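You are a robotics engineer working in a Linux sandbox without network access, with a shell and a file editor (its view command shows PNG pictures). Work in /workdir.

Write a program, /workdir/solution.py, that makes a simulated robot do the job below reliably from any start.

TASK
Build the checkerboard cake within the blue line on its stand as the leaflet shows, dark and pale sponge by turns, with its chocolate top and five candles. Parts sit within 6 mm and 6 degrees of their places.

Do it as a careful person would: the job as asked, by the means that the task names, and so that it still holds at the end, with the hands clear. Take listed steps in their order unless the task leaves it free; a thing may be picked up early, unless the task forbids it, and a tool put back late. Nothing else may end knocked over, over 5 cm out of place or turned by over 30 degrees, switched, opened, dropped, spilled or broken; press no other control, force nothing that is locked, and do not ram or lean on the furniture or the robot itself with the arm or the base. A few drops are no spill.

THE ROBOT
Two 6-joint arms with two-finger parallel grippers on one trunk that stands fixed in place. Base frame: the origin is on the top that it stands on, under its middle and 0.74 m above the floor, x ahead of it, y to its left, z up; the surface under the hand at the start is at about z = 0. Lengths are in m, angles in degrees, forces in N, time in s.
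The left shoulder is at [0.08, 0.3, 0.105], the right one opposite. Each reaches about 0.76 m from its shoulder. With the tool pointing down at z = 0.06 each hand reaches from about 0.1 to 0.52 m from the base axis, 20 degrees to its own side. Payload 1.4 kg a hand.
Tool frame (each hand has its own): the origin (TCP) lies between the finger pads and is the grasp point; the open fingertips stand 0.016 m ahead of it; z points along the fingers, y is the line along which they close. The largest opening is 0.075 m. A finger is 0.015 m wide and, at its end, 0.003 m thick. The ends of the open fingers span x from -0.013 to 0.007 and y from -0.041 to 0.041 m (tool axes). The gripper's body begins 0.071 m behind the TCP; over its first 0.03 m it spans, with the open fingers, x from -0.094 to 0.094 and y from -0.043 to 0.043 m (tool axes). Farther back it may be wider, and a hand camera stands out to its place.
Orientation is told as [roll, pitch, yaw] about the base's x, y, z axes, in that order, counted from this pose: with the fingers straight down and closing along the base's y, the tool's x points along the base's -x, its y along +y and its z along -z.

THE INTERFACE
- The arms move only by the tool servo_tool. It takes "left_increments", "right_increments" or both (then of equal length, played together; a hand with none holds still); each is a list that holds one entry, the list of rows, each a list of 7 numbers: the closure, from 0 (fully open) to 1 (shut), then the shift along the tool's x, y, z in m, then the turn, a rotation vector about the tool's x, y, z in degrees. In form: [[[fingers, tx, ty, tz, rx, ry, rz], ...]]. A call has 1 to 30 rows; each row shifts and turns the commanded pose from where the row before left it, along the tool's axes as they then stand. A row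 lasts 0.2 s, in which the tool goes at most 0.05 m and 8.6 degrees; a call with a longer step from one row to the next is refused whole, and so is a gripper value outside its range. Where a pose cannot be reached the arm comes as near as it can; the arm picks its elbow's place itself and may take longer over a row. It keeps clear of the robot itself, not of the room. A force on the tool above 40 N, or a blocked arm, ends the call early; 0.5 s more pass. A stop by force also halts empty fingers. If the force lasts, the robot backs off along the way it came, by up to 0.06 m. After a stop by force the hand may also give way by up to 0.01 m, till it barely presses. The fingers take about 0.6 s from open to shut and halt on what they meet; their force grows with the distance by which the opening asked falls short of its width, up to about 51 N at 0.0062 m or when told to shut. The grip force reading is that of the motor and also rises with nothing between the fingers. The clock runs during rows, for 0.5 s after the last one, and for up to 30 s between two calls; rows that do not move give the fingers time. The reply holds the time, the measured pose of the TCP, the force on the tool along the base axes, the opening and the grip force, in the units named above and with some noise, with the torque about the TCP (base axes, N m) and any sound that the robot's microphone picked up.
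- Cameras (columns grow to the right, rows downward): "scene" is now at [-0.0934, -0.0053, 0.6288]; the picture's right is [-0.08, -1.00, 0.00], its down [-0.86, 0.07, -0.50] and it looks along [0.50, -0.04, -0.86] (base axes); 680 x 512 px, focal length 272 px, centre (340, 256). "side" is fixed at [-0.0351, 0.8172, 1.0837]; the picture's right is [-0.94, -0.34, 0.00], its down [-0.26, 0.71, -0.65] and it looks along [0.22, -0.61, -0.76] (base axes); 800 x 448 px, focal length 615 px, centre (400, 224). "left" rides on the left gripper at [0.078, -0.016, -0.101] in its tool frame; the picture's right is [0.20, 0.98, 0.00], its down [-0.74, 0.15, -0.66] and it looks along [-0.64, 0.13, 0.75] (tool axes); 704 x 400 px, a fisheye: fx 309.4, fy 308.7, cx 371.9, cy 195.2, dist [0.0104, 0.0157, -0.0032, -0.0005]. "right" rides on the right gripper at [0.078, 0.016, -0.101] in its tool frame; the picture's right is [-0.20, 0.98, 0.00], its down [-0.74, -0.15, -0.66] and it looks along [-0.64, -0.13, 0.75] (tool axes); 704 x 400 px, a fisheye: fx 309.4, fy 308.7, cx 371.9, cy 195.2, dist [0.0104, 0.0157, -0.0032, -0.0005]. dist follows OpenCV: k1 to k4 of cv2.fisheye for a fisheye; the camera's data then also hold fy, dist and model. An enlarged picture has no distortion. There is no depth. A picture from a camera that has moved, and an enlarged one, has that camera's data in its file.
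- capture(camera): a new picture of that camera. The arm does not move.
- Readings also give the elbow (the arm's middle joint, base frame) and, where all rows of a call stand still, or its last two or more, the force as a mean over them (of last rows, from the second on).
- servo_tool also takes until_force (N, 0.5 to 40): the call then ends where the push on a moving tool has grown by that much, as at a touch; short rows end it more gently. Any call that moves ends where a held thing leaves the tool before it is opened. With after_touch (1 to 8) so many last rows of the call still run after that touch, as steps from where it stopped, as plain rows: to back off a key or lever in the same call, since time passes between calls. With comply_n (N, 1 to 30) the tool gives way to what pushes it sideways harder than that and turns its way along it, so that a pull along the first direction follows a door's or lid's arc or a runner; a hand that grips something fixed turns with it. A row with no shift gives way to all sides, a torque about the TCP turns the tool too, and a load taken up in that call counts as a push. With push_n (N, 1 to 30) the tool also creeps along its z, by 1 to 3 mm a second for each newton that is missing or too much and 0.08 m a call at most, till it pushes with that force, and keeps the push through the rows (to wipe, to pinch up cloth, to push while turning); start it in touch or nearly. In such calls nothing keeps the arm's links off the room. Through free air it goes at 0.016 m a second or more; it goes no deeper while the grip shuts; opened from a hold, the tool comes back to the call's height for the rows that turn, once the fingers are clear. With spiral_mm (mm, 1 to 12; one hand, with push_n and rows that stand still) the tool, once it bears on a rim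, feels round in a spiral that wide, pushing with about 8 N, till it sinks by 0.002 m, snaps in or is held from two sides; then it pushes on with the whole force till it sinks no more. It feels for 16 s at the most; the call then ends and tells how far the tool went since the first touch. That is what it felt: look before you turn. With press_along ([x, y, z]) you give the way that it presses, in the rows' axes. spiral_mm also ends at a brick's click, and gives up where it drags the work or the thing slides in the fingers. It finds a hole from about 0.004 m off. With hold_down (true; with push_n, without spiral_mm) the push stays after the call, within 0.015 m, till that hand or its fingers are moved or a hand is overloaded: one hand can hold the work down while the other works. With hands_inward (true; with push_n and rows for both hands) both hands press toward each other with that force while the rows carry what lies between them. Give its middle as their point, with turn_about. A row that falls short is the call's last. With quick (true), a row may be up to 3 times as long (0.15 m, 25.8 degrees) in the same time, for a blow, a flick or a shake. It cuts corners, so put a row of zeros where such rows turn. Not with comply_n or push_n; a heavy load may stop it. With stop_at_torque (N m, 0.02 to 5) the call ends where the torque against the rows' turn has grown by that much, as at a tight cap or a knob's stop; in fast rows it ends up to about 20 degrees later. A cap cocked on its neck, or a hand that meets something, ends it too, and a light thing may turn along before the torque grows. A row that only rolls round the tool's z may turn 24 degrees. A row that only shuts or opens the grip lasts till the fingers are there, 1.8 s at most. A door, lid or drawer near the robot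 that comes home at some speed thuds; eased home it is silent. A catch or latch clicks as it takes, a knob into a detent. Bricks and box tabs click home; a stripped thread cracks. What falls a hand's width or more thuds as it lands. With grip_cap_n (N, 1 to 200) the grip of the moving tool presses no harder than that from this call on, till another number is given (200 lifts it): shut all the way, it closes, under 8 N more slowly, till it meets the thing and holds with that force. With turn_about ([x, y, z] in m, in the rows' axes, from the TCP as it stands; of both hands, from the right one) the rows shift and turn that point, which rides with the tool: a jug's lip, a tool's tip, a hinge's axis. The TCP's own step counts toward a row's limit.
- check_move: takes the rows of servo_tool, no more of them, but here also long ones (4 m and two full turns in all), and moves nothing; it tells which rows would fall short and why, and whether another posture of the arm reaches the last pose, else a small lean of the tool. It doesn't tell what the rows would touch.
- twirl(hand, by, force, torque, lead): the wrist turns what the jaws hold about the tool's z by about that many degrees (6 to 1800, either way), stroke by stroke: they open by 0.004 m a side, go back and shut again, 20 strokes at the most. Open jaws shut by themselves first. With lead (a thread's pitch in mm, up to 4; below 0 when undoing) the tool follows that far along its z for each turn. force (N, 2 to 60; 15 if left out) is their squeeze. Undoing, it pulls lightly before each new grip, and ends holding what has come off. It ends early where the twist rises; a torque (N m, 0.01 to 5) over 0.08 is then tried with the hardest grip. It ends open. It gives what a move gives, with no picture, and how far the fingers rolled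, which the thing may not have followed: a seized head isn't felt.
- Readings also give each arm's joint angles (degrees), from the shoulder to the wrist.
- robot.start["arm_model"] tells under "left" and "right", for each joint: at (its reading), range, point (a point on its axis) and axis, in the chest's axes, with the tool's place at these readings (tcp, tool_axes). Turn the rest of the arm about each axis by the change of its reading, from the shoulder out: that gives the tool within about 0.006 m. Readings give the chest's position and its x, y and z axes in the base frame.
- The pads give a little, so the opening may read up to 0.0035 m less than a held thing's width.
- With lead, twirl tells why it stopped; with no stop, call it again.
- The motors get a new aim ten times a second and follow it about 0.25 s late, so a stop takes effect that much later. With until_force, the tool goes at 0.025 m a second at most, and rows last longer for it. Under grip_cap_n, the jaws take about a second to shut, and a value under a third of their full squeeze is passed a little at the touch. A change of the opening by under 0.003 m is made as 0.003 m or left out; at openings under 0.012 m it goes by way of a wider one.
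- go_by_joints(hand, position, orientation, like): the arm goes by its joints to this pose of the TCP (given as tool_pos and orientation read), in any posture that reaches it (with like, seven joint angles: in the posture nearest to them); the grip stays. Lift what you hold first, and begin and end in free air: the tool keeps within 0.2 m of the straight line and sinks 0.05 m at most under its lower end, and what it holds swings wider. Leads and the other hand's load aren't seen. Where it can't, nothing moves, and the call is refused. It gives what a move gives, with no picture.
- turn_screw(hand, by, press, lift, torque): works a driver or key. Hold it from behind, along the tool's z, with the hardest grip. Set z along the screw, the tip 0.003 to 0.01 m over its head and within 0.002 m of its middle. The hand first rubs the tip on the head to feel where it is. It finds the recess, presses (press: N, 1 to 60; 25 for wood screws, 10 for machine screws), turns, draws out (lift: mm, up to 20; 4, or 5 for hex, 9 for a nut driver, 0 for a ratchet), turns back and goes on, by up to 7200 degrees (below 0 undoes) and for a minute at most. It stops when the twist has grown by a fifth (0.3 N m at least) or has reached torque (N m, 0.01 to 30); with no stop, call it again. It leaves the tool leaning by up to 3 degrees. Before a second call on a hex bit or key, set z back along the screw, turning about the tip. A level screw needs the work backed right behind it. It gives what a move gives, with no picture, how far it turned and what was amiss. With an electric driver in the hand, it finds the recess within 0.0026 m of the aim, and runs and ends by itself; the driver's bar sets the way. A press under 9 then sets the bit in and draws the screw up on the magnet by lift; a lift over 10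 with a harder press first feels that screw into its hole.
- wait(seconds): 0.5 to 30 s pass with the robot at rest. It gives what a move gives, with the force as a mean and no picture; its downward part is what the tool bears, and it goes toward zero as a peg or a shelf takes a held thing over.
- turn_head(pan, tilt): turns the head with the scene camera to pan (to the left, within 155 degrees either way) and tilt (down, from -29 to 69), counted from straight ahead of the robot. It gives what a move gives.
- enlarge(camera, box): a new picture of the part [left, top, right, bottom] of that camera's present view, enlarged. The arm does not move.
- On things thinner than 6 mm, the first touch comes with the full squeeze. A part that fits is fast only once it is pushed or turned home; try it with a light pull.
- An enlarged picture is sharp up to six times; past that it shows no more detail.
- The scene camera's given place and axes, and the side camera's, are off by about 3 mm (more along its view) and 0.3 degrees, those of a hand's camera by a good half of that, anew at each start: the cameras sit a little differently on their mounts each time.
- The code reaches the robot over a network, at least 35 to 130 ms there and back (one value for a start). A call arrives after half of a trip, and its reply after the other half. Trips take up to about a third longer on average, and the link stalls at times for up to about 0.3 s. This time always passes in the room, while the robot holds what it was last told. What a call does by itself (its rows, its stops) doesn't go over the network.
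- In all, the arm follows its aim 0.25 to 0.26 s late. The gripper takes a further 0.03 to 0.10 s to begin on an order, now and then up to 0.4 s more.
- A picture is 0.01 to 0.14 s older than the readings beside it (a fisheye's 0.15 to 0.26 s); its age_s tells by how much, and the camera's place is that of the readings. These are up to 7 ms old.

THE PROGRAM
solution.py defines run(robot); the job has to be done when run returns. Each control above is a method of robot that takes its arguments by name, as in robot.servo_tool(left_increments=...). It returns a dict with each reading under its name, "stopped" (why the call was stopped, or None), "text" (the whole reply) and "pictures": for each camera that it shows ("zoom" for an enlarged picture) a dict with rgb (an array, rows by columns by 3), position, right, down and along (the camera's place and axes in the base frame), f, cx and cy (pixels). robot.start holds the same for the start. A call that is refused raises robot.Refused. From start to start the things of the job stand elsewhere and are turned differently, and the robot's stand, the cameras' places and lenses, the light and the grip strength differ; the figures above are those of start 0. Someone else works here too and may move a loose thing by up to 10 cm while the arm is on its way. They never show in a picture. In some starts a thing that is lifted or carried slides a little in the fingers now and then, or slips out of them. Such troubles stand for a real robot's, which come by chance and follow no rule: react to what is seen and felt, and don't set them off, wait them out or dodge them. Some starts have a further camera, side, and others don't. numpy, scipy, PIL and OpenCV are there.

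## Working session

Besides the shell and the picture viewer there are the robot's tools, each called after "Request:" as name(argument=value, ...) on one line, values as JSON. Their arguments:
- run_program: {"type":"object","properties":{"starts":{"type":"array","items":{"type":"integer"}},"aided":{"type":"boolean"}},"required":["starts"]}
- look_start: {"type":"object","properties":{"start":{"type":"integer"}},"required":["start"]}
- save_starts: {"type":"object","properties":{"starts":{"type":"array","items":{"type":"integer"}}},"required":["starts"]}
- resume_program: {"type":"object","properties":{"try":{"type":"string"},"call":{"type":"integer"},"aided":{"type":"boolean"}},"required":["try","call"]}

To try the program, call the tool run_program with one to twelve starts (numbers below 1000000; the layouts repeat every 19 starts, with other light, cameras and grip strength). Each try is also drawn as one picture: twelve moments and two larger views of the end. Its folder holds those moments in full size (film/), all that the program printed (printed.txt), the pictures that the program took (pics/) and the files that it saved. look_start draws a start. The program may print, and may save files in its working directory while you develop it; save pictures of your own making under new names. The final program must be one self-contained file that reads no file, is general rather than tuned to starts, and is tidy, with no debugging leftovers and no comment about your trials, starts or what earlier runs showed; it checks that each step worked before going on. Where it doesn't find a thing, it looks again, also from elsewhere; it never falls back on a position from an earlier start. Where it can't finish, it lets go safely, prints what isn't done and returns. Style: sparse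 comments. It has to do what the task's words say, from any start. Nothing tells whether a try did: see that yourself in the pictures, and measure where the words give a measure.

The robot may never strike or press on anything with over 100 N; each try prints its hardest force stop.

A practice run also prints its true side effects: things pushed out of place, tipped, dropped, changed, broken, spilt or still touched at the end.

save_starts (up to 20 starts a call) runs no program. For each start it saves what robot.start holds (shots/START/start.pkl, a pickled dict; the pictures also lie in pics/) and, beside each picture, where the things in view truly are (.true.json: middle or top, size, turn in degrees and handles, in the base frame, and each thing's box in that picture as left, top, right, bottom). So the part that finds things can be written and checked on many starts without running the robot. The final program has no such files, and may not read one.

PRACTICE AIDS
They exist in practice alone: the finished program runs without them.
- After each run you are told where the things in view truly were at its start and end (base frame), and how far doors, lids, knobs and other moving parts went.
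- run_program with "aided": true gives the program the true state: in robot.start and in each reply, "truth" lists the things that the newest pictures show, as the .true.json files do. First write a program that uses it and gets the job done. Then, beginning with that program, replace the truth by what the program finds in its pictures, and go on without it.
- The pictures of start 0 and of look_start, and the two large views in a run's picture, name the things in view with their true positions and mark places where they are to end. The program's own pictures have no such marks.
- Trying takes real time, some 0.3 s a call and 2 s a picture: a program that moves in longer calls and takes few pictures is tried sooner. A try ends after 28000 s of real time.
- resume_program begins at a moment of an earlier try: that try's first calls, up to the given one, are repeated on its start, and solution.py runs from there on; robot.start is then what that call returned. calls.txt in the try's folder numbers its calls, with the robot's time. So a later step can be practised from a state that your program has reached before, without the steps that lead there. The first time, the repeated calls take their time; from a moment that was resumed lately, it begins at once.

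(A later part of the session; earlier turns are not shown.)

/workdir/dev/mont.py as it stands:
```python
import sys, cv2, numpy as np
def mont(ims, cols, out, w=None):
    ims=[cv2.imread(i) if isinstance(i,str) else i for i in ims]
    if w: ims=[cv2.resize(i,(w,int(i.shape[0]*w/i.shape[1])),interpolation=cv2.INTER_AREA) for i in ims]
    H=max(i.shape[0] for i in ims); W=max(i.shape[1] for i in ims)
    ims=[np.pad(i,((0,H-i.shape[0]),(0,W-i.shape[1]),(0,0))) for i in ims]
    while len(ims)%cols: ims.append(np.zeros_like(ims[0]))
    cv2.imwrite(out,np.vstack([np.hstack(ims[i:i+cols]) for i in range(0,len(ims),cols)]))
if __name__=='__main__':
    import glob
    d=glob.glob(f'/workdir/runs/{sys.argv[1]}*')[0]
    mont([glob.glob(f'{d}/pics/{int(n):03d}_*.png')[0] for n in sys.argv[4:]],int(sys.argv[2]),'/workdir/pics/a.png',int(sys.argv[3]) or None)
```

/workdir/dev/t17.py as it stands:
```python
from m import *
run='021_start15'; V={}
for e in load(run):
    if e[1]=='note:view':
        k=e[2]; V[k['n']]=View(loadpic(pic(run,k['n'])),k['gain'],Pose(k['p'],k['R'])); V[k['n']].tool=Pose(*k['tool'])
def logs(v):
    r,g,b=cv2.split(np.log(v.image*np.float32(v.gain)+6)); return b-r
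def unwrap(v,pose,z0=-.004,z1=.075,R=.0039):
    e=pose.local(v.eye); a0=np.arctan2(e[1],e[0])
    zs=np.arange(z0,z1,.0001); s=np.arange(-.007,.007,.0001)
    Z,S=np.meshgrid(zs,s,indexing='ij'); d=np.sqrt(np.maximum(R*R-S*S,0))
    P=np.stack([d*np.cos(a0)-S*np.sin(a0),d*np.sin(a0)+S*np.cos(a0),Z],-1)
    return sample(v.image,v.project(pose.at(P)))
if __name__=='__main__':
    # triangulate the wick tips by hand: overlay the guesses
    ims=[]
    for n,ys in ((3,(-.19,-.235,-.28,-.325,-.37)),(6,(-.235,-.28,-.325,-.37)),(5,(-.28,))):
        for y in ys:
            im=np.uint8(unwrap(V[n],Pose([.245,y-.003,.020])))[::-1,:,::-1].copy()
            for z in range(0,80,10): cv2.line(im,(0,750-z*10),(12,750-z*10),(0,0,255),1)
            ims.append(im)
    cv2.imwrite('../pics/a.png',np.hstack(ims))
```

```bash
cd /workdir; cat src/e_baker.py; cat src/z_run.py; cat dev/hooks.py dev/x_full.py dev/x_candle.py; cat dev/sub.py dev/brief.sh dev/replay.py dev/m.py
```

```text
# ---------------------------------------------------------------- the job

Hold = namedtuple('Hold', 'height ready width asked force free')
# Height of the pads over the part's foot; opening on the way in, on the part and as asked; force; opening to let go.
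# Large rings are taken by the wall, small ones from inside, and rounds by their upper half, which stays above the ring.
HOLDS = {'large': Hold(0.0085, 0.043, 0.0233, 0., 9., 0.033), 'small': Hold(0.0105, 0.012, 0.030, 0.035, 200., 0.018),
         'round': Hold(0.0195, 0.066, 0.0468, 0., 5., 0.053), 'top': Hold(0.0125, 0.058, 0.0388, 0., 6., 0.048),
         'candle': Hold(0.048, 0.03, 0.0078, 0., 8., 0.02)}
# Heights over a part's place: where it is lined up, then the stops on its way down. It is let go at the last.
STOPS = {'large': (0.007, -0.001), 'small': (0.033, 0.016, 0.001), 'round': (0.031, 0.016), 'top': (0.007, -0.001),
         'candle': (0.019, 0.003)}
EASE = {'large': (0., 0.002), 'small': (0., 0.002), 'round': (0.0015, 0.0008), 'top': (0., 0.002), 'candle': (0., 0.001)}
SOFT = ('large', 'round', 'top')
LIFT = 0.04
SPINS = np.arange(-180, 180, 12)
Plan = namedtuple('Plan', 'cost arm thing grip')


class Baker(Table):
    """Plans the grips and moves the parts."""

    def grips(self, kind):
        """Tool poses that hold this kind of part, in the part's axes, each with its cost."""
        for lean in range(0, 48, 4):
            for side in (np.mean(SPONGE[kind]) * np.array([1, -1]) if kind == 'large' else [0]):
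                yield Pose([0, side, HOLDS[kind].height], attitude(0, lean)) * Pose(-PAD), ((lean - 12) / 14) ** 2

    def approach(self, arm, thing, pose, grip, spins, width):
        """The easiest spin of the grip about the thing at this pose, as (cost, grip), or None."""
        options, points = [], arm.points(max(width, HOLDS[thing.kind].width))
        for spin in spins:
            tool = pose.spun(spin) * grip
            if abs(wrap(heading(tool.axis - tool.R[:, 0]) - heading(pose.p - arm.foot))) < 110:
                joints = [arm.solve(tool, 3), arm.solve(tool.shifted(LIFT * pose.axis), 1.5)]
                if joints[0] is not None and joints[1] is not None:
                    options.append((((joints[0][4:] / [25, 60]) ** 2).sum() + ramp(joints[0][2], 60, 30), tool))
        best = None
        for cost, tool in sorted(options, key=lambda option: option[0]):
            if best and cost > best[0]:
                break
            cost += 8 * ramp(self.room(tool.shifted(0.01 * UP).at(points), thing), 0.011, 0.002) ** 2
            if (not best or cost < best[0]) and self.room(tool.at(points), thing) > 0.001:
                best = cost, pose.inverse() * tool
        return best

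    def arrival(self, arm, thing, grip, goal):
        """The easiest way to stand at the goal with the thing in this grip, as (cost, grip), or None."""
        spins = np.arange(5) * 72 if thing.kind == 'top' else SPINS
        return self.approach(arm, thing, goal, grip, spins, HOLDS[thing.kind].free)

    def plan(self, thing, goal):
        """The easiest way to bring the thing to this goal in one go."""
        plans = [Plan(np.inf, None, thing, None)]
        for arm in self.arms:
            for grip, cost in self.grips(thing.kind):
                pick = self.approach(arm, thing, thing.pose, grip, SPINS, HOLDS[thing.kind].ready)
                place = pick and self.arrival(arm, thing, pick[1], goal)
                if place:
                    plans.append(Plan(cost + pick[0] + place[0] + (not arm.sightings), arm, thing, pick[1]))
        return min(plans, key=lambda plan: plan.cost)

    def free_spots(self, thing):
        """Places on the board where parts have lain and where this one would fit now, the nearest first."""
        spots = [Pose(p) for p in sorted(self.spots, key=lambda p: norm(p - thing.pose.p))]
        return [spot for spot in spots if all(norm((spot.p - other.pose.p)[:2]) > thing.radius + other.radius + 0.012
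                                              for other in self.others(thing))]

    def route(self, thing, goal):
        """The easiest way to the goal, as (cost, plan, the spot where the thing is put down on the way, or None)."""
        direct = self.plan(thing, goal)
        routes = [(direct.cost, direct, None)]
        for spot in self.free_spots(thing) if direct.cost > 5 else []:
            first = self.plan(thing, spot)
            if first.arm:
                pose, thing.pose = thing.pose, spot
                routes.append((first.cost + self.plan(thing, goal).cost + 3, first, spot))
                thing.pose = pose
        return min(routes, key=lambda route: route[0])

    def locate(self, view, thing, first=False):
        """Measures a thing where it is expected."""
        guess, shift, least = thing, 0.008, 0.45
        if thing.kind == 'candle':
            near = upright_candles(view, thing.pose.p, 0.02, thing.pose.p[2]) if first else []
            guess, shift, least = near[0][1] if near else thing, np.array([0.008, 0.008, 0.002]), 0.2
        fit = Fit([view], [guess], self.others(thing), shift, 6. if thing.kind == 'small' else 0.7)
        note('  locate', thing, fit.quality, fit.count, (fit.pose.p - thing.pose.p) * 1e3, np.degrees(fit.pose.axis[:2]), fit.spread[:3] * 1e3, miss(fit.things[0]))  #dev
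        if fit.quality < least or fit.count < 25:
            raise Trouble(f'the {thing} is not where it was')
        thing.pose = fit.pose

    def check_hold(self, arm, view, first=False):
        """Measures how the thing sits in the fingers, in which it may have slid or swung."""
        kind = arm.held.kind
        jaws = arm.pose if kind in SOFT else None
        good = {'candle': 0.35, 'top': 0.6}.get(kind, 0.7)

        def attempt(change, shift, tilt):
            held = arm.held.put(arm.pose * Pose(PAD) * change * Pose(-PAD) * arm.held.pose)
            return Fit([view], [held], self.others(), shift, tilt, jaws=jaws, squash=arm.squash)

        steady = kind in ('round', 'candle') and not first
        fit = attempt(Pose(0 * UP), *((0.0006, 2.) if steady else (0.002, 4.)))
        if fit.quality < good or norm(fit.pose.p - arm.pose.at(arm.held.pose.p)) > 0.002:
            sag = -0.005 * arm.pose.R[2]
            droop = np.array([np.sign(arm.held.pose.p[1]), 0, 0] if kind == 'large' else [0, 1, 0])
            angles = (0, 10, 25, 45, 70, 90) if kind == 'large' else (0, 8, -8, 20, -20, 35, -35)
            fits = [attempt(Pose(sag * (a == 0 or kind == 'large'), turn(np.radians(a) * droop)), 0.003, 8.) for a in angles]
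            note('  slid?', fit.quality, fit.count, [(round(f.quality, 2), int(f.count)) for f in fits])  #dev
            fit = max([fit, *fits], key=lambda fit: fit.quality * fit.count)
        note('  held', fit.quality, fit.count, (arm.pose.local(fit.pose.p) - arm.held.pose.p) * 1e3, np.degrees(fit.pose.axis[:2]), fit.spread[:3] * 1e3, arm.width * 1e3, fit.squash, miss(fit.things[0]))  #dev
        if fit.quality < 0.5 * good or fit.count < 15:
            raise Trouble(f'the {arm.held} is not seen in the hand')
        arm.held.pose, arm.squash = arm.pose.inverse() * fit.pose, fit.squash
        return fit.pose

    def holding(self, arm):
        hold = HOLDS[arm.held.kind]
        return 0.027 < arm.width < 0.0335 if hold.asked else 0.6 * hold.width < arm.width < hold.width + 0.004

    def pick(self, arm, thing, grip):
        hold = HOLDS[thing.kind]
        for other in self.arms:
            if other is not arm:
                self.park(other)
        if not arm.sightings:
            self.calibrate(arm)
        arm.closure = 1 - hold.ready / OPEN
        self.travel(arm, arm.reach((thing.pose * grip).shifted(LIFT * thing.pose.axis)))
        for height in (0.026, 0):
            self.locate(arm.look(), thing, height > 0)
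            arm.settle((thing.pose * grip).shifted(height * thing.pose.axis), 0.0012 + height / 20)
        self.locate(arm.look(), thing)
        if norm(arm.pose.p - thing.pose.at(grip.p)) > 0.005:
            raise Trouble(f'the fingers are not around the {thing}')
        arm.fingers(hold.asked, hold.force)
        note('  gripped', arm.width * 1e3, Log.me.last[arm.side + '_grip_force'])  #dev
        self.loose.remove(thing)
        arm.held = thing.put(arm.pose.inverse() * thing.pose)
        arm.squash = min(arm.width / hold.width, 0.92) if thing.kind in SOFT else 1.
        if not self.holding(arm):
            raise Trouble(f'the fingers missed the {thing}')
        arm.move(arm.tool(arm.aim).shifted(0.03 * thing.pose.axis))
        self.check_hold(arm, arm.look(), True)
        slid = arm.held.pose.at(hold.height * UP) - grip.local(hold.height * UP)
        if norm(slid) > 0.008:
            raise Trouble(f'the {thing} has slid in the fingers')
        note('  slid', slid * 1e3)  #dev

    def release(self, arm):
        """Lets go, backs off and returns the thing at the pose where it was left."""
        thing = arm.held.put(arm.pose * arm.held.pose)
        arm.fingers(HOLDS[thing.kind].free)
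        self.back_off(arm)
        return thing

    def back_off(self, arm):
        arm.held = None
        arm.play(arm.steps([arm.raised(arm.aim, arm.pose.p[2] + h) for h in (0.018, 0.035)], 0.012))

    def set_down(self, arm, spots):
        """Puts the held thing on the first of these spots that the hand can reach, as level as it can."""
        grip = arm.held.pose.inverse()
        tilt = align(UP, (arm.pose * arm.held.pose).axis)
        for share in (0, 0.3, 0.6, 1):
            for spot in spots:
                thing = arm.held.put(Pose(spot.p, turn(share * turn_vector(tilt))))
                goal = thing.pose.shifted((spot.p[2] - thing.hull()[:, 2].min()) * UP)
                way = self.arrival(arm, arm.held, grip, goal.shifted(0.003 * UP))
                if way:
                    self.travel(arm, arm.reach((goal * way[1]).shifted(0.03 * UP)))
                    with suppress(Trouble):
                        self.check_hold(arm, arm.look())
                    thing = arm.held.put(arm.pose * arm.held.pose)
                    arm.ease((spot.p[2] - thing.hull()[:, 2].min()) * UP, pace=0.003)
                    thing = self.release(arm)
                    self.loose.append(thing.put(Pose(np.r_[thing.pose.p[:2], spot.p[2]], align(thing.pose.axis, UP) @ thing.pose.R)))
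                    return
        raise Trouble(f'there is no place to put the {arm.held} down')

    def goal(self):
        """Where the next part belongs. The candles go in from the far side on."""
        index, level = len(self.cake) - 1, self.stand.pose.R
        kind = PARTS[index][0]
        if kind == 'candle':
            holes = self.cake[10].pose.at(HOLES - HOLE_DEPTH * UP)
            foot = min((arm.foot for arm in self.arms), key=lambda foot: norm(foot - self.stand.pose.p))
            empty = [hole for hole in holes if all(norm(hole - candle.pose.p) > 0.02 for candle in self.cake[11:])]
            return Pose(max(empty, key=lambda hole: norm(hole - foot)), level)
        if kind in ('small', 'round'):
            return Pose(self.cake[-1].pose.p, level)
        return self.stand.pose * Pose(index // 3 * LAYER * UP)

    def check_cake(self, view, hiding):
        """Measures where the cake is, and where the part that takes the next one lies within it."""
        fit = self.fit_cake(view, self.stand.pose.p, hiding)
        note('  cake', fit.quality, fit.count, (fit.pose.p - self.stand.pose.p) * 1e3, np.degrees(fit.pose.axis[:2]), fit.spread[:3] * 1e3, miss(fit.things[0]))  #dev
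        if fit.quality < 0.4:
            raise Trouble('the cake is not where it was')
        self.move_cake(fit.pose)
        last = self.cake[:11][-1]
        if last.kind in ('large', 'small', 'top'):
            fit = Fit([view], [last], hiding + self.others(last), np.array([0.002, 0.002, 1e-5]), 0.01, FINE)
            note('  last', fit.quality, fit.count, (fit.pose.p - last.pose.p) * 1e3, 'rel', self.stand.pose.local(fit.pose.p) * 1e3, heading(fit.pose.R[:, 0]), fit.spread[:3] * 1e3, miss(fit.things[0]))  #dev
            if fit.quality > 0.4:
                last.pose = fit.pose

    def top_layer(self):
        """The sponges that are open to view."""
        return self.cake[(len(self.cake) - 2) // 3 * 3 + 1:] if 1 < len(self.cake) < 11 else []

    def seat(self, view):
        """Adds the next part to the cake if the picture shows it in its place."""
        kind, tone = PARTS[len(self.cake) - 1]
        goal, nested = self.goal(), kind in ('small', 'round', 'candle')
        shift = np.array([0.0003, 0.0003, 0.005]) if nested else 0.004
        fit = Fit([view], [Thing(kind, tone, goal)], self.others(), shift, 3.)
        off = goal.local(fit.pose.p)
        askew = max(angle(fit.pose.axis, goal.axis), abs(heading(goal.R.T @ fit.pose.R[:, 0])))
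        thing = fit.things[0].put(Pose(goal.at(off * [1, 1, 0]), align(fit.pose.axis, goal.axis) @ fit.pose.R))
        self.cake.append(thing)
        shares = [colour_share(view, part, self.others(part)) for part in self.top_layer()]
        note('  seat', fit.quality, fit.count, off * 1e3, askew, np.array(shares) * 100, miss(fit.things[0]))  #dev
        if fit.quality > (0.25 if nested else 0.5) and abs(off).max() < 0.004 and askew < 4.5 and min(shares, default=1) > 0.9:
            return True
        self.cake.pop()
        return False

    def measure(self, arm):
        """The poses of the held part and of its place, from one picture."""
        view = arm.look()
        held = self.check_hold(arm, view)
        self.check_cake(view, [arm.held.put(squashed(arm.pose, arm.squash) * held)])
        return held, self.goal().shifted(self.offset)  #dev
        return held, self.goal()

    def line_up(self, arm, hover):
        kind = arm.held.kind
        within = 0.0005 if kind in ('round', 'candle') else 0.0009
        for attempt in range(7):
            held, goal = self.measure(arm)
            error = goal.local(held.p) - hover * UP
            R = goal.spun(72 * round(heading(held.R[:, 0]) / 72)).R if kind == 'top' else align(held.axis, goal.axis) @ held.R
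            askew = np.degrees(norm(turn_vector(held.R.T @ R)))
            note(' error', error * 1e3, askew)  #dev
            if norm(error[:2]) < within * (1 + attempt / 6) and abs(error[2]) < 0.003 and askew < 1.5 + attempt / 6:
                return held, goal
            arm.settle(Pose(goal.at(hover * UP), R) * arm.held.pose.inverse(), 0.8 * within)
        raise Trouble(f'the {arm.held} cannot be lined up')

    def lower(self, arm, held, goal):
        """Lowers the lined-up part and tells whether it can be let go there."""
        kind = arm.held.kind
        _, *stops = STOPS[kind]
        for stop in stops + 2 * stops[-1:]:
            height = stop
            if kind == 'round':
                # The fingertips must be able to open above the ring.
                tips = held.local(arm.pose.at(arm.points(arm.width)))[:, 2].min()
                height = max(stop, LAYER + 0.004 - tips)
            arm.ease(goal.at(height * UP) - held.p, *EASE[kind])
            held, goal = self.measure(arm)
            *aside, above = goal.local(held.p) - height * UP
            note(' down', (goal.local(held.p) - height * UP) * 1e3, angle(held.axis, goal.axis), height * 1e3)  #dev
            if above > 0.006 or norm(aside) > 0.002 or angle(held.axis, goal.axis) > 6 or height > stop + 0.005:
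                return False
            if stop == stops[-1] and -0.002 < above < 0.0035:
                return True
        return False

    def place(self, arm):
        hover, *stops = STOPS[arm.held.kind]
        goal = self.goal()
        way = self.arrival(arm, arm.held, arm.held.pose.inverse(), goal.shifted((max(stops[-1], 0) + 0.003) * UP))
        if not way:
            raise Trouble(f'the {arm.held} cannot be put in its place as it is held')
        self.travel(arm, arm.reach((goal * way[1]).shifted((hover + 0.018) * UP)))
        for _ in range(4):
            if self.lower(arm, *self.line_up(arm, hover)):
                thing = self.release(arm)
                self.loose.append(thing)
                view = self.inspect(arm, goal.p)
                self.loose.remove(thing)
                self.check_cake(view, [thing.put(self.goal())])
                if not self.seat(view):
                    raise Trouble(f'the {thing} has not stayed in its place')
                return
            lift = hover + 0.004 - self.goal().local(arm.pose.at(arm.held.pose.p))[2]
            arm.move(arm.tool(arm.aim).shifted(max(lift, 0.005) * UP))
        raise Trouble(f'the {arm.held} does not go down into its place')

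    def add(self):
        """Fetches the next part and puts it in its place, or on a spot from where it can be put there."""
        kind, tone = PARTS[len(self.cake) - 1]
        goal = self.goal().shifted(max(STOPS[kind][-1], 0) * UP)
        routes = [self.route(thing, goal) for thing in self.loose if (thing.kind, thing.tone) == (kind, tone)]
        cost, plan, spot = min(routes, key=lambda route: route[0], default=(np.inf, None, None))
        if cost == np.inf:
            raise Trouble(f'no {Thing(kind, tone, goal)} is within reach')
        note('PLAN', plan.thing, plan.arm.side, cost, 'lean', angle(plan.grip.axis, -UP), spot and spot.p)  #dev
        self.pick(plan.arm, plan.thing, plan.grip)
        if spot:
            self.set_down(plan.arm, [spot])
        else:
            self.place(plan.arm)

    def free_hands(self):
        for arm in self.arms:
            if arm.held and self.holding(arm):
                self.set_down(arm, self.free_spots(arm.held.put(arm.pose * arm.held.pose)))
            elif arm.held:
                self.release(arm)
            elif arm.pose.p[2] < 0.08:
                self.back_off(arm)

    def review(self):
        """Compares the record of the cake with a close picture from the head."""
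        view = self.scene(self.stand.pose.p + 0.05 * UP, 0.14)
        self.loose = []
        fit = self.fit_cake(view, self.stand.pose.p)
        if fit.quality > 0.5:
            self.move_cake(levelled(fit.pose, view.eye, PLATE_Z))
        for part in self.top_layer():
            note('  review', part, colour_share(view, part, self.others(part)))  #dev
            if colour_share(view, part, self.others(part)) < 0.5:
                del self.cake[self.cake.index(part):]
                break
        for candle in self.cake[11:]:
            fit = Fit([view], [candle], self.others(candle), 0.002, 3.)
            note('  review', fit.quality, fit.count, (fit.pose.p - candle.pose.p) * 1e3, angle(fit.pose.axis, UP))  #dev
            if fit.quality < 0.15:
                self.cake.remove(candle)
        if not self.done:
            self.seat(view)

    def take_stock(self):
        """Frees the hands and finds out how things stand."""
        self.free_hands()
        self.find_cake()
        self.review()
        if not self.done:
            self.survey()

    @property
    def done(self):
        return len(self.cake) > len(PARTS)
def run(robot):
    baker = Baker(robot)
    for _ in range(14):
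        try:
            baker.take_stock()
            if baker.done:
                print('The cake is finished.')
                return
            while not baker.done:
                baker.add()
        except (Trouble, robot.Refused) as trouble:
            print(f'Setback: {trouble}.')
    try:
        baker.free_hands()
        for arm in baker.arms:
            baker.park(arm)
    except (Trouble, robot.Refused) as trouble:
        print(f'The hands could not be cleared: {trouble}.')
    print('Not done:', ', '.join(str(Thing(*part, None)) for part in PARTS[len(baker.cake) - 1:]) or 'the last check')
import pickle, time
np.set_printoptions(precision=1, suppress=True, linewidth=200)
class Log:
    me = None
    def __init__(s, robot):
        s._r = robot; s.Refused = robot.Refused; s.start = robot.start; s.n = 0; s.pic = 0; s.truth = robot.start.get('truth'); Log.me = s
        s._f = open('log.pkl', 'wb'); s._t = open('notes.txt', 'w'); s._put('start', {}, robot.start); s.t0 = time.time()
    def _put(s, name, kw, r):
        q = {k: v for k, v in r.items() if k not in ('pictures', 'text')}
        q['pictures'] = {c: {k: v for k, v in p.items() if k != 'rgb'} for c, p in r.get('pictures', {}).items()}
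        s.pic += len(q['pictures']); s.last = {**getattr(s, '__dict__').get('last', {}), **r}
        if r.get('truth'): s.truth = r['truth']
        if r.get('stopped') or 'sound' in r.get('text', '').lower() or 'hear' in r.get('text', '').lower():
            q['text'] = r.get('text'); note('TEXT', r.get('stopped'), [l for l in r['text'].splitlines() if 'sound' in l.lower() or 'hear' in l.lower()])
        pickle.dump((s.n, name, kw, q), s._f); s._f.flush()
    def __getattr__(s, name):
        def call(**kw):
            s.n += 1
            r = getattr(s._r, name)(**kw)
            s._put(name, kw, r)
            return r
        return call
def note(*a):
    s = Log.me
    if s: print(f'c{s.n} p{s.pic}' + (f' [{time.time() - s.t0:.0f}s cpu {time.process_time():.0f}]' if a[0] in ('PLAN', 'END') else ''), *[round(float(x), 2) if isinstance(x, (float, np.floating)) else x for x in a], file=s._t, flush=True)
def keep(tag, **kw):
    s = Log.me
    if s: pickle.dump((s.n, 'note:' + tag, dict(kw, pic=s.pic), {}), s._f); s._f.flush()
NAMES={'birthday candle':('candle',None),'cake stand':('stand',None),'chocolate cake top':('top','dark'),'chocolate sponge round':('round','dark'),'vanilla sponge round':('round','pale'),'large chocolate sponge ring':('large','dark'),'large vanilla sponge ring':('large','pale'),'small chocolate sponge ring':('small','dark'),'small vanilla sponge ring':('small','pale')}
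def true_of(t):
    s = Log.me
    if not s or not s.truth: return None
    T = s.truth['things'] if isinstance(s.truth, dict) else s.truth
    T = [x for x in T if NAMES.get(x['name']) == (t.kind, t.tone)]
    mid = t.pose.at([0, 0, {'stand': -.02, 'top': .012, 'candle': .035}.get(t.kind, .013)])
    return (min(T, key=lambda x: norm(x['centre'] - mid)), mid) if T else None
def miss(t):
    r = true_of(t)
    return '' if r is None else f"| true {np.array(r[0]['centre']) * 1e3} t{r[0].get('tilt')} miss {(r[1] - r[0]['centre']) * 1e3}"
import zlib
def pack(t): return (t.kind, t.tone, t.pose.p, t.pose.R)
def keep_fit(fit, views, things, others, shift, tilt, reaches, jaws, squash):
    if Log.me and len(reaches) < 7:
        keep('fit', views=[(v.number, v.gain, v.pose.p, v.pose.R, zlib.compress(v.free.tobytes(), 1)) for v in views], things=[pack(t) for t in things], others=[pack(t) for t in others], shift=shift, tilt=tilt, reaches=reaches, jaws=jaws and (jaws.p, jaws.R), squash=squash)
def freeze(b):
    def conv(o):
        if isinstance(o, (Pose, Thing, Arm)): return {'__c': type(o).__name__, **{k: conv(v) for k, v in vars(o).items() if k != 'robot'}}
        if isinstance(o, (list, tuple)): return type(o)(conv(v) for v in o)
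        if isinstance(o, dict): return {k: conv(v) for k, v in o.items() if k != 'rgb'}
        return o
    keep('state', state={k: conv(v) for k, v in vars(b).items() if k != 'robot'})
def thaw(state, robot):
    def conv(o):
        if isinstance(o, dict) and '__c' in o:
            x = object.__new__(globals()[o['__c']]); vars(x).update({k: conv(v) for k, v in o.items() if k != '__c'})
            if o['__c'] == 'Arm': x.robot = robot
            return x
        if isinstance(o, (list, tuple)): return type(o)(conv(v) for v in o)
        if isinstance(o, dict): return {k: conv(v) for k, v in o.items()}
        return o
    b = object.__new__(Baker); vars(b).update(conv(state)); b.robot = robot
    return b
def guarded(f):
    def run(robot):
        import traceback
        try: f(robot)
        except Exception as e:
            note('CRASH', traceback.format_exc()); print('CRASH', repr(e)[:150], traceback.extract_tb(e.__traceback__)[-1].lineno)
    return run
RESUME = None
def begin(robot):
    import base64
    b = thaw(pickle.loads(base64.b64decode(RESUME)), robot) if RESUME else Baker(robot)
    b.offset = np.zeros(3)
    return b
@guarded
def run(robot):
    robot = Log(robot)
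    b = begin(robot); last = []
    for k in range(9):
        try:
            if k or not RESUME: b.take_stock()
            if b.done:
                print('finished'); note('END'); return
            while not b.done:
                freeze(b); b.add()
        except Trouble as e:
            note('TROUBLE', e); print(len(b.cake) - 1, e)
            last.append((len(b.cake), str(e)))
            if last[-3:] == [last[-1]] * 3: break
    print('gave up')
@guarded
def run(robot):
    robot = Log(robot)
    b = begin(robot); arm = b.arms[0]
    cs = [t for t in b.loose if t.kind == 'candle']
    for t in cs:
        note('head', t.pose.p * 1e3)
        t.pose = Pose([.244 + .001, -.19 - .045 * round((-.19 - t.pose.p[1]) / .045) - .003, .019 + .001])
    thing = min(cs, key=lambda t: abs(t.pose.p[1] + .28))
    plan = b.plan(thing, b.goal()); grip = plan.grip
    def pics(*boxes):
        for box in (None, *boxes):
            v = arm.look(box); keep('view', n=v.number, p=v.pose.p, R=v.pose.R, tool=(arm.pose.p, arm.pose.R), gain=v.gain); note('view', box, v.rgb.shape, v.f, v.centre)
    arm.closure = 1 - .03 / OPEN
    b.travel(arm, arm.reach((thing.pose * grip).shifted(LIFT * UP)))
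    pics([130, 0, 600, 200])
    arm.settle(thing.pose * grip)
    pics([300, 50, 440, 230], [200, 30, 540, 230])
    arm.fingers(0, 8); note('gripped', arm.width)
    b.loose.remove(thing); arm.held = thing.put(arm.pose.inverse() * thing.pose)
    arm.move(arm.tool(arm.aim).shifted(.035 * UP))
    pics([300, 30, 440, 230], [320, 30, 400, 110])
    goal = b.goal(); way = b.arrival(arm, arm.held, arm.held.pose.inverse(), goal)
    b.travel(arm, arm.reach((goal * way[1]).shifted(.028 * UP)))
    pics([300, 20, 440, 230], [200, 0, 540, 220], [320, 20, 400, 100])
    b.scene(goal.p + .03 * UP, .12)
def sub(p,*pairs):
    p='/workdir/src/'+p if '/' not in p else p
    s=open(p).read()
    for a,b in zip(pairs[::2],pairs[1::2]):
        assert s.count(a)==1,(p,s.count(a),a); s=s.replace(a,b)
    open(p,'w').write(s)
def between(p,a,b,new):
    p='/workdir/src/'+p
    s=open(p).read(); i=s.index(a); j=s.index(b,i+1) if b else len(s)
    open(p,'w').write(s[:i]+new+s[j:])
#!/bin/bash
# brief.sh RUN : one line per part
for d in /workdir/runs/$1*; do echo "== $d"; sed -E 's/ +/ /g; s/\[ /[/g; s/ \]/]/g' $d/notes.txt | awk '/ error /{n++; next} / down /{ if(n) printf " E%d", n; n=0; $1=$2=$3=""; printf "%s", substr($0,3); next} / seat /{ $1=$2=""; sub(/\] \[[^]]*\] \| /,"] "); sub(/miss.*/,""); printf "%s", $0; next} /slid\?/{printf " slid?"; next} /PLAN/{ if(n) printf " E%d",n; n=0; sub(/PLAN /,""); sub(/ lean.*/,""); printf "\n%s", $0} /TROUBLE|CRASH/{ if(n) printf " E%d",n; n=0; printf "\n  %s", substr($0,1,110)} END{print ""}' | cut -c1-${2:-260}; done
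from m import *
def unpack(t): return Thing(t[0],t[1],Pose(t[2],t[3]))
def fits_of(run):
    L=load(run); n0=0; files=pics(run)
    for e in L:
        if e[1]=='note:fit':
            k=e[2]
            def views(k=k):
                out=[]
                for n,g,p,R,free in k['views']:
                    v=View(loadpic(files[n-1-n0]),g,Pose(p,R)); v.free=np.frombuffer(zlib.decompress(free),np.uint8).reshape(v.free.shape).copy(); out.append(v)
                return out
            yield k['views'][0][0],views,dict(things=[unpack(t) for t in k['things']],others=[unpack(t) for t in k['others']],shift=k['shift'],tilt=k['tilt'],reaches=k['reaches'],jaws=k['jaws'] and Pose(*k['jaws']),squash=k['squash'])
if __name__=='__main__':
    run,cols,zoom=sys.argv[1],int(sys.argv[2]),float(sys.argv[3]); want=list(map(int,sys.argv[4:])); ims={}
    for n,views,kw in fits_of(run):
        if n in want:
            V=views(); f=Fit(V,**kw); print(n,f.things[0],len(f.things),'q%.2f n%d'%(f.quality,f.count),(f.pose.p-kw['things'][0].pose.p)*1e3)
            sh=[t.put(squashed(kw['jaws'],getattr(f,'squash',1))*t.pose) for t in f.things] if kw['jaws'] else f.things
            for v,i in zip(V,range(9)): ims[n,i]=draw(v,sh,kw['others'],ims.get((n,i)),zoom)
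    mont(list(ims.values()),cols,'../pics/a.png')
from lib import *
# m.py RUN cols width k... : k counts the pictures as the notes do
def pic(run,k):
    return pics(run)[k-1]
if __name__=='__main__':
    mont([pic(sys.argv[1],int(k)) for k in sys.argv[4:]],int(sys.argv[2]),'/workdir/pics/a.png',int(sys.argv[3]) or None)
```

```bash
cd /workdir/dev; cat t20.py t19.py lib.py; cat ../runs/021*/notes.txt; ls ../runs/021*/pics | head -40; python3 m.py 021 4 480 1 2 3 4 5 6 7 8 9 10 11 12 13
```

```text
from t19 import *
setc(*map(float,sys.argv[1:4]))
v=V[4]; t=[t for s,t in upright_candles(v,np.array([.245,-.283,0]),.02,.020)][0]
f=Fit([v,V[5]],[t],(),np.array([.004,.004,.002]),1.5,(.003,.002,.001,.0007,.0005)); held=v.tool.inverse()*f.pose
print('before',held.p*1e3,np.degrees(held.axis[:2]))
ims=[]
for ns in ((7,),(8,),(9,),(10,),(11,),(12,),(7,8),(10,11)):
  for mask in (0,1):
    vs=[View(loadpic(pic(run,n)),V[n].gain,V[n].pose) for n in ns]; tool=V[ns[0]].tool
    if mask:
        for v in vs: v.cover([tool.at(b) for b in hand_blocks(.0053)],.0005)
    t=wound(vs[0],tool*held,0)
    f=Fit(vs,[t],(),.003,3,(.003,.002,.001,.0007,.0005),jaws=tool); h=tool.inverse()*f.pose
    print(ns,mask,'q%.2f n%d'%(f.quality,f.count),h.p*1e3,np.degrees(h.axis[:2]),f.spread[:3]*1e3,np.degrees(f.spread[3:5]),resid(vs[-1],f.things[0],True))
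    if ns in ((8,),(11,)):
        v=vs[0]; im=cv2.resize(np.uint8(255*(v.rgb[...,::-1]/255.)**.6),None,fx=2,fy=2,interpolation=cv2.INTER_CUBIC)
        d=match(v,f.things,(),.0005,True); uv=v.project(d[:,:3]); e=((uv-d[:,3:5])*d[:,5:7]).sum(1)
        for u,c,r in zip(uv,d[:,7],e): cv2.circle(im,tuple(np.int32(np.round(((u+.5)*2-.5)*16))),26,(0,255,0) if c>.5 and abs(r)<1 else (0,0,255),-1,cv2.LINE_AA,4)
        ims.append(im[370:1350,580:850])
cv2.imwrite('../pics/a.png',np.hstack(ims))
from t17 import *
G=Fit.__init__.__globals__
def setc(P,S,R):
    G['STRIPE'],G['BLUE_SHARE'],G['CANDLE_R']=P,S,R; TUBES['candle'][0]=(0,0,0,R,0,.069)
def resid(v,t,held=False):
    d=match(v,[t],(),.0006,held); e=((v.project(d[:,:3])-d[:,3:5])*d[:,5:7]).sum(1)/d[:,8]*1e3; P=t.pose.local(d[:,:3]); eye=t.pose.local(v.eye)
    phi=wrap(np.degrees(np.arctan2(P[:,1],P[:,0])-np.arctan2(eye[1],eye[0]))); w=winding(P); ok=(d[:,7]>.5)&(P[:,2]<.067)&(P[:,2]>.0005)
    fl=abs(phi)>80; lo=~fl&(abs(wrap(w*360))<5); hi=~fl&~lo
    m=lambda k: np.median(e[k&ok]) if (k&ok).any() else np.nan
    return 'flank %.3f %.3f  stripe %.3f %.3f  foot %.3f rms %.3f'%(m(fl&(phi>0)),m(fl&(phi<0)),m(lo),m(hi),np.median(e[(P[:,2]<.0005)&(d[:,7]>.5)]) if held else 0,np.sqrt(np.median(e[ok]**2)))
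if __name__=='__main__':
  setc(*map(float,sys.argv[1:4]))
  for n in (2,3,4,6,5):
    v=V[n]; ps=[]
    for sc,t in sorted(upright_candles(v,np.array([.245,-.283,0]),.11,.020),key=lambda c:c[1].pose.p[1]):
        f=Fit([v],[t],(),np.array([.004,.004,.002]),1.5,(.003,.002,.001,.0007,.0005))
        ps.append(f.pose.at([0,0,.04])); print(n,'%.2f'%sc,f.pose.p*1e3,'q%.2f n%d'%(f.quality,f.count),np.degrees(f.pose.axis[:2]),resid(v,f.things[0]))
    print('   spacing',norm(np.diff(ps,axis=0)[:,:2])*1e3)
import glob, json, pickle, sys
exec("\n".join(open(f).read() for f in sorted(glob.glob("/workdir/src/[a-y]_*.py"))+["/workdir/dev/hooks.py"]))
np.set_printoptions(precision=2,suppress=True,linewidth=200)
from mont import mont
def loadpic(f):
    if isinstance(f, tuple): f = glob.glob(f'/workdir/runs/{f[0]:03d}*/pics/{f[1]:03d}_*.png')[0]
    d = json.load(open(f[:-4] + '.json')); d['rgb'] = cv2.imread(f)[..., ::-1].copy(); return d
def draw(view, things, others=(), im=None, k=1):
    if im is None:
        im = view.rgb[..., ::-1].copy(); im[view.free == 0] = im[view.free == 0] // 2 + np.uint8([40, 0, 0])
        im = cv2.resize(im, None, fx=k, fy=k, interpolation=cv2.INTER_CUBIC)
    d = match(view, things, others, 0.001)
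    uv = view.project(d[:, :3]); e = ((uv - d[:, 3:5]) * d[:, 5:7]).sum(1)
    for u, c, r in zip(uv, d[:, 7], e):
        cv2.circle(im, tuple(np.int32(np.round(((u + .5) * k - .5) * 16))), 14, (0, 255, 0) if c > .5 and abs(r) < 1 else (0, 0, 255), -1, cv2.LINE_AA, 4)
    return im
NAMES={'birthday candle':('candle',None),'cake stand':('stand',None),'chocolate cake top':('top','dark'),'chocolate sponge round':('round','dark'),'vanilla sponge round':('round','pale'),'large chocolate sponge ring':('large','dark'),'large vanilla sponge ring':('large','pale'),'small chocolate sponge ring':('small','dark'),'small vanilla sponge ring':('small','pale')}
def truth(s):
    th={}
    for f in glob.glob(f'/workdir/shots/{s}/pics/*.true.json'):
        for t in json.load(open(f))['things']: th[(t['name'],tuple(t['centre']))]=t
    return list(th.values())
class Fake:
    Refused=Exception
    def __init__(s,n): s.start=pickle.load(open(f'/workdir/shots/{n%19}/start.pkl','rb'))
def load(d):
    out = []
    with open(rundir(d) + '/log.pkl', 'rb') as f:
        while True:
            try: out.append(pickle.load(f))
            except EOFError: return out
def rundir(d): return sorted(glob.glob(f'/workdir/runs/{d}') or glob.glob(f'/workdir/runs/{d}*'))[0]
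def pics(d): return sorted(glob.glob(rundir(d)+'/pics/*.png'),key=lambda f:(int(f.split('/')[-1].split('_')[0]),f))
c0 p1 head [ 250.  -374.6   19. ]
c0 p1 head [ 250.  -193.1   19. ]
c0 p1 head [ 248.5 -329.6   19. ]
c0 p1 head [ 248.5 -284.6   19. ]
c0 p1 head [ 248.5 -238.1   19. ]
c2 p2 view None (400, 704, 3) [309.4 308.7] [371.4 194.7]
c3 p3 view [130, 0, 600, 200] (704, 704, 3) [314.7 314.7] [367.6 497.2]
c4 p3     off [3.3 2.2 2.1] [ 0.5  0.2 -0.3 -0.5 -0.1 -0.4] [ 0.2  0.2  1.5 -0.9 -0.5 -0.2]
c5 p3     off [1.1 0.1 1.1] [ 0.  -0.2 -0.  -0.2 -0.1 -0.1] [ 0.5  0.3  1.3 -1.2 -0.5 -0.4]
c6 p3     off [0.6 0.9 0.3] [ 0.4  0.  -0.  -0.1 -0.3 -0.3] [ 0.5  0.2  1.3 -1.3 -0.5 -0.4]
c7 p3     off [ 0.6  0.4 -0.4] [-0.   0.1  0.1 -0.2  0.1  0. ] [ 0.7  0.2  1.3 -1.4 -0.7 -0.6]
c8 p4 view None (400, 704, 3) [309.4 308.7] [371.4 194.7]
c9 p5 view [300, 50, 440, 230] (704, 704, 3) [1114.4 1114.4] [359.1 574.9]
c10 p6 view [200, 30, 540, 230] (704, 704, 3) [518. 518.] [356.2 490.6]
c12 p6 gripped 0.01
c14 p7 view None (400, 704, 3) [309.4 308.7] [371.4 194.7]
c15 p8 view [300, 30, 440, 230] (704, 704, 3) [982.4 982.4] [358.4 590.1]
c16 p9 view [320, 30, 400, 110] (704, 704, 3) [2251. 2251.] [ 448.4 1341. ]
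c18 p10 view None (400, 704, 3) [309.4 308.7] [371.4 194.7]
c19 p11 view [300, 20, 440, 230] (704, 704, 3) [924.2 924.2] [358.  596.8]
c20 p12 view [200, 0, 540, 220] (704, 704, 3) [494.1 494.1] [356.4 532.4]
c21 p13 view [320, 20, 400, 100] (704, 704, 3) [2185.5 2185.5] [ 447.1 1398.6]
390_right.json
390_right.png
392_right.json
392_right.png
393_zoom.json
393_zoom.png
399_right.json
399_right.png
400_zoom.json
400_zoom.png
401_zoom.json
401_zoom.png
405_right.json
405_right.png
406_zoom.json
406_zoom.png
407_zoom.json
407_zoom.png
409_right.json
409_right.png
410_zoom.json
410_zoom.png
411_zoom.json
411_zoom.png
412_zoom.json
412_zoom.png
414_zoom.json
414_zoom.png
```

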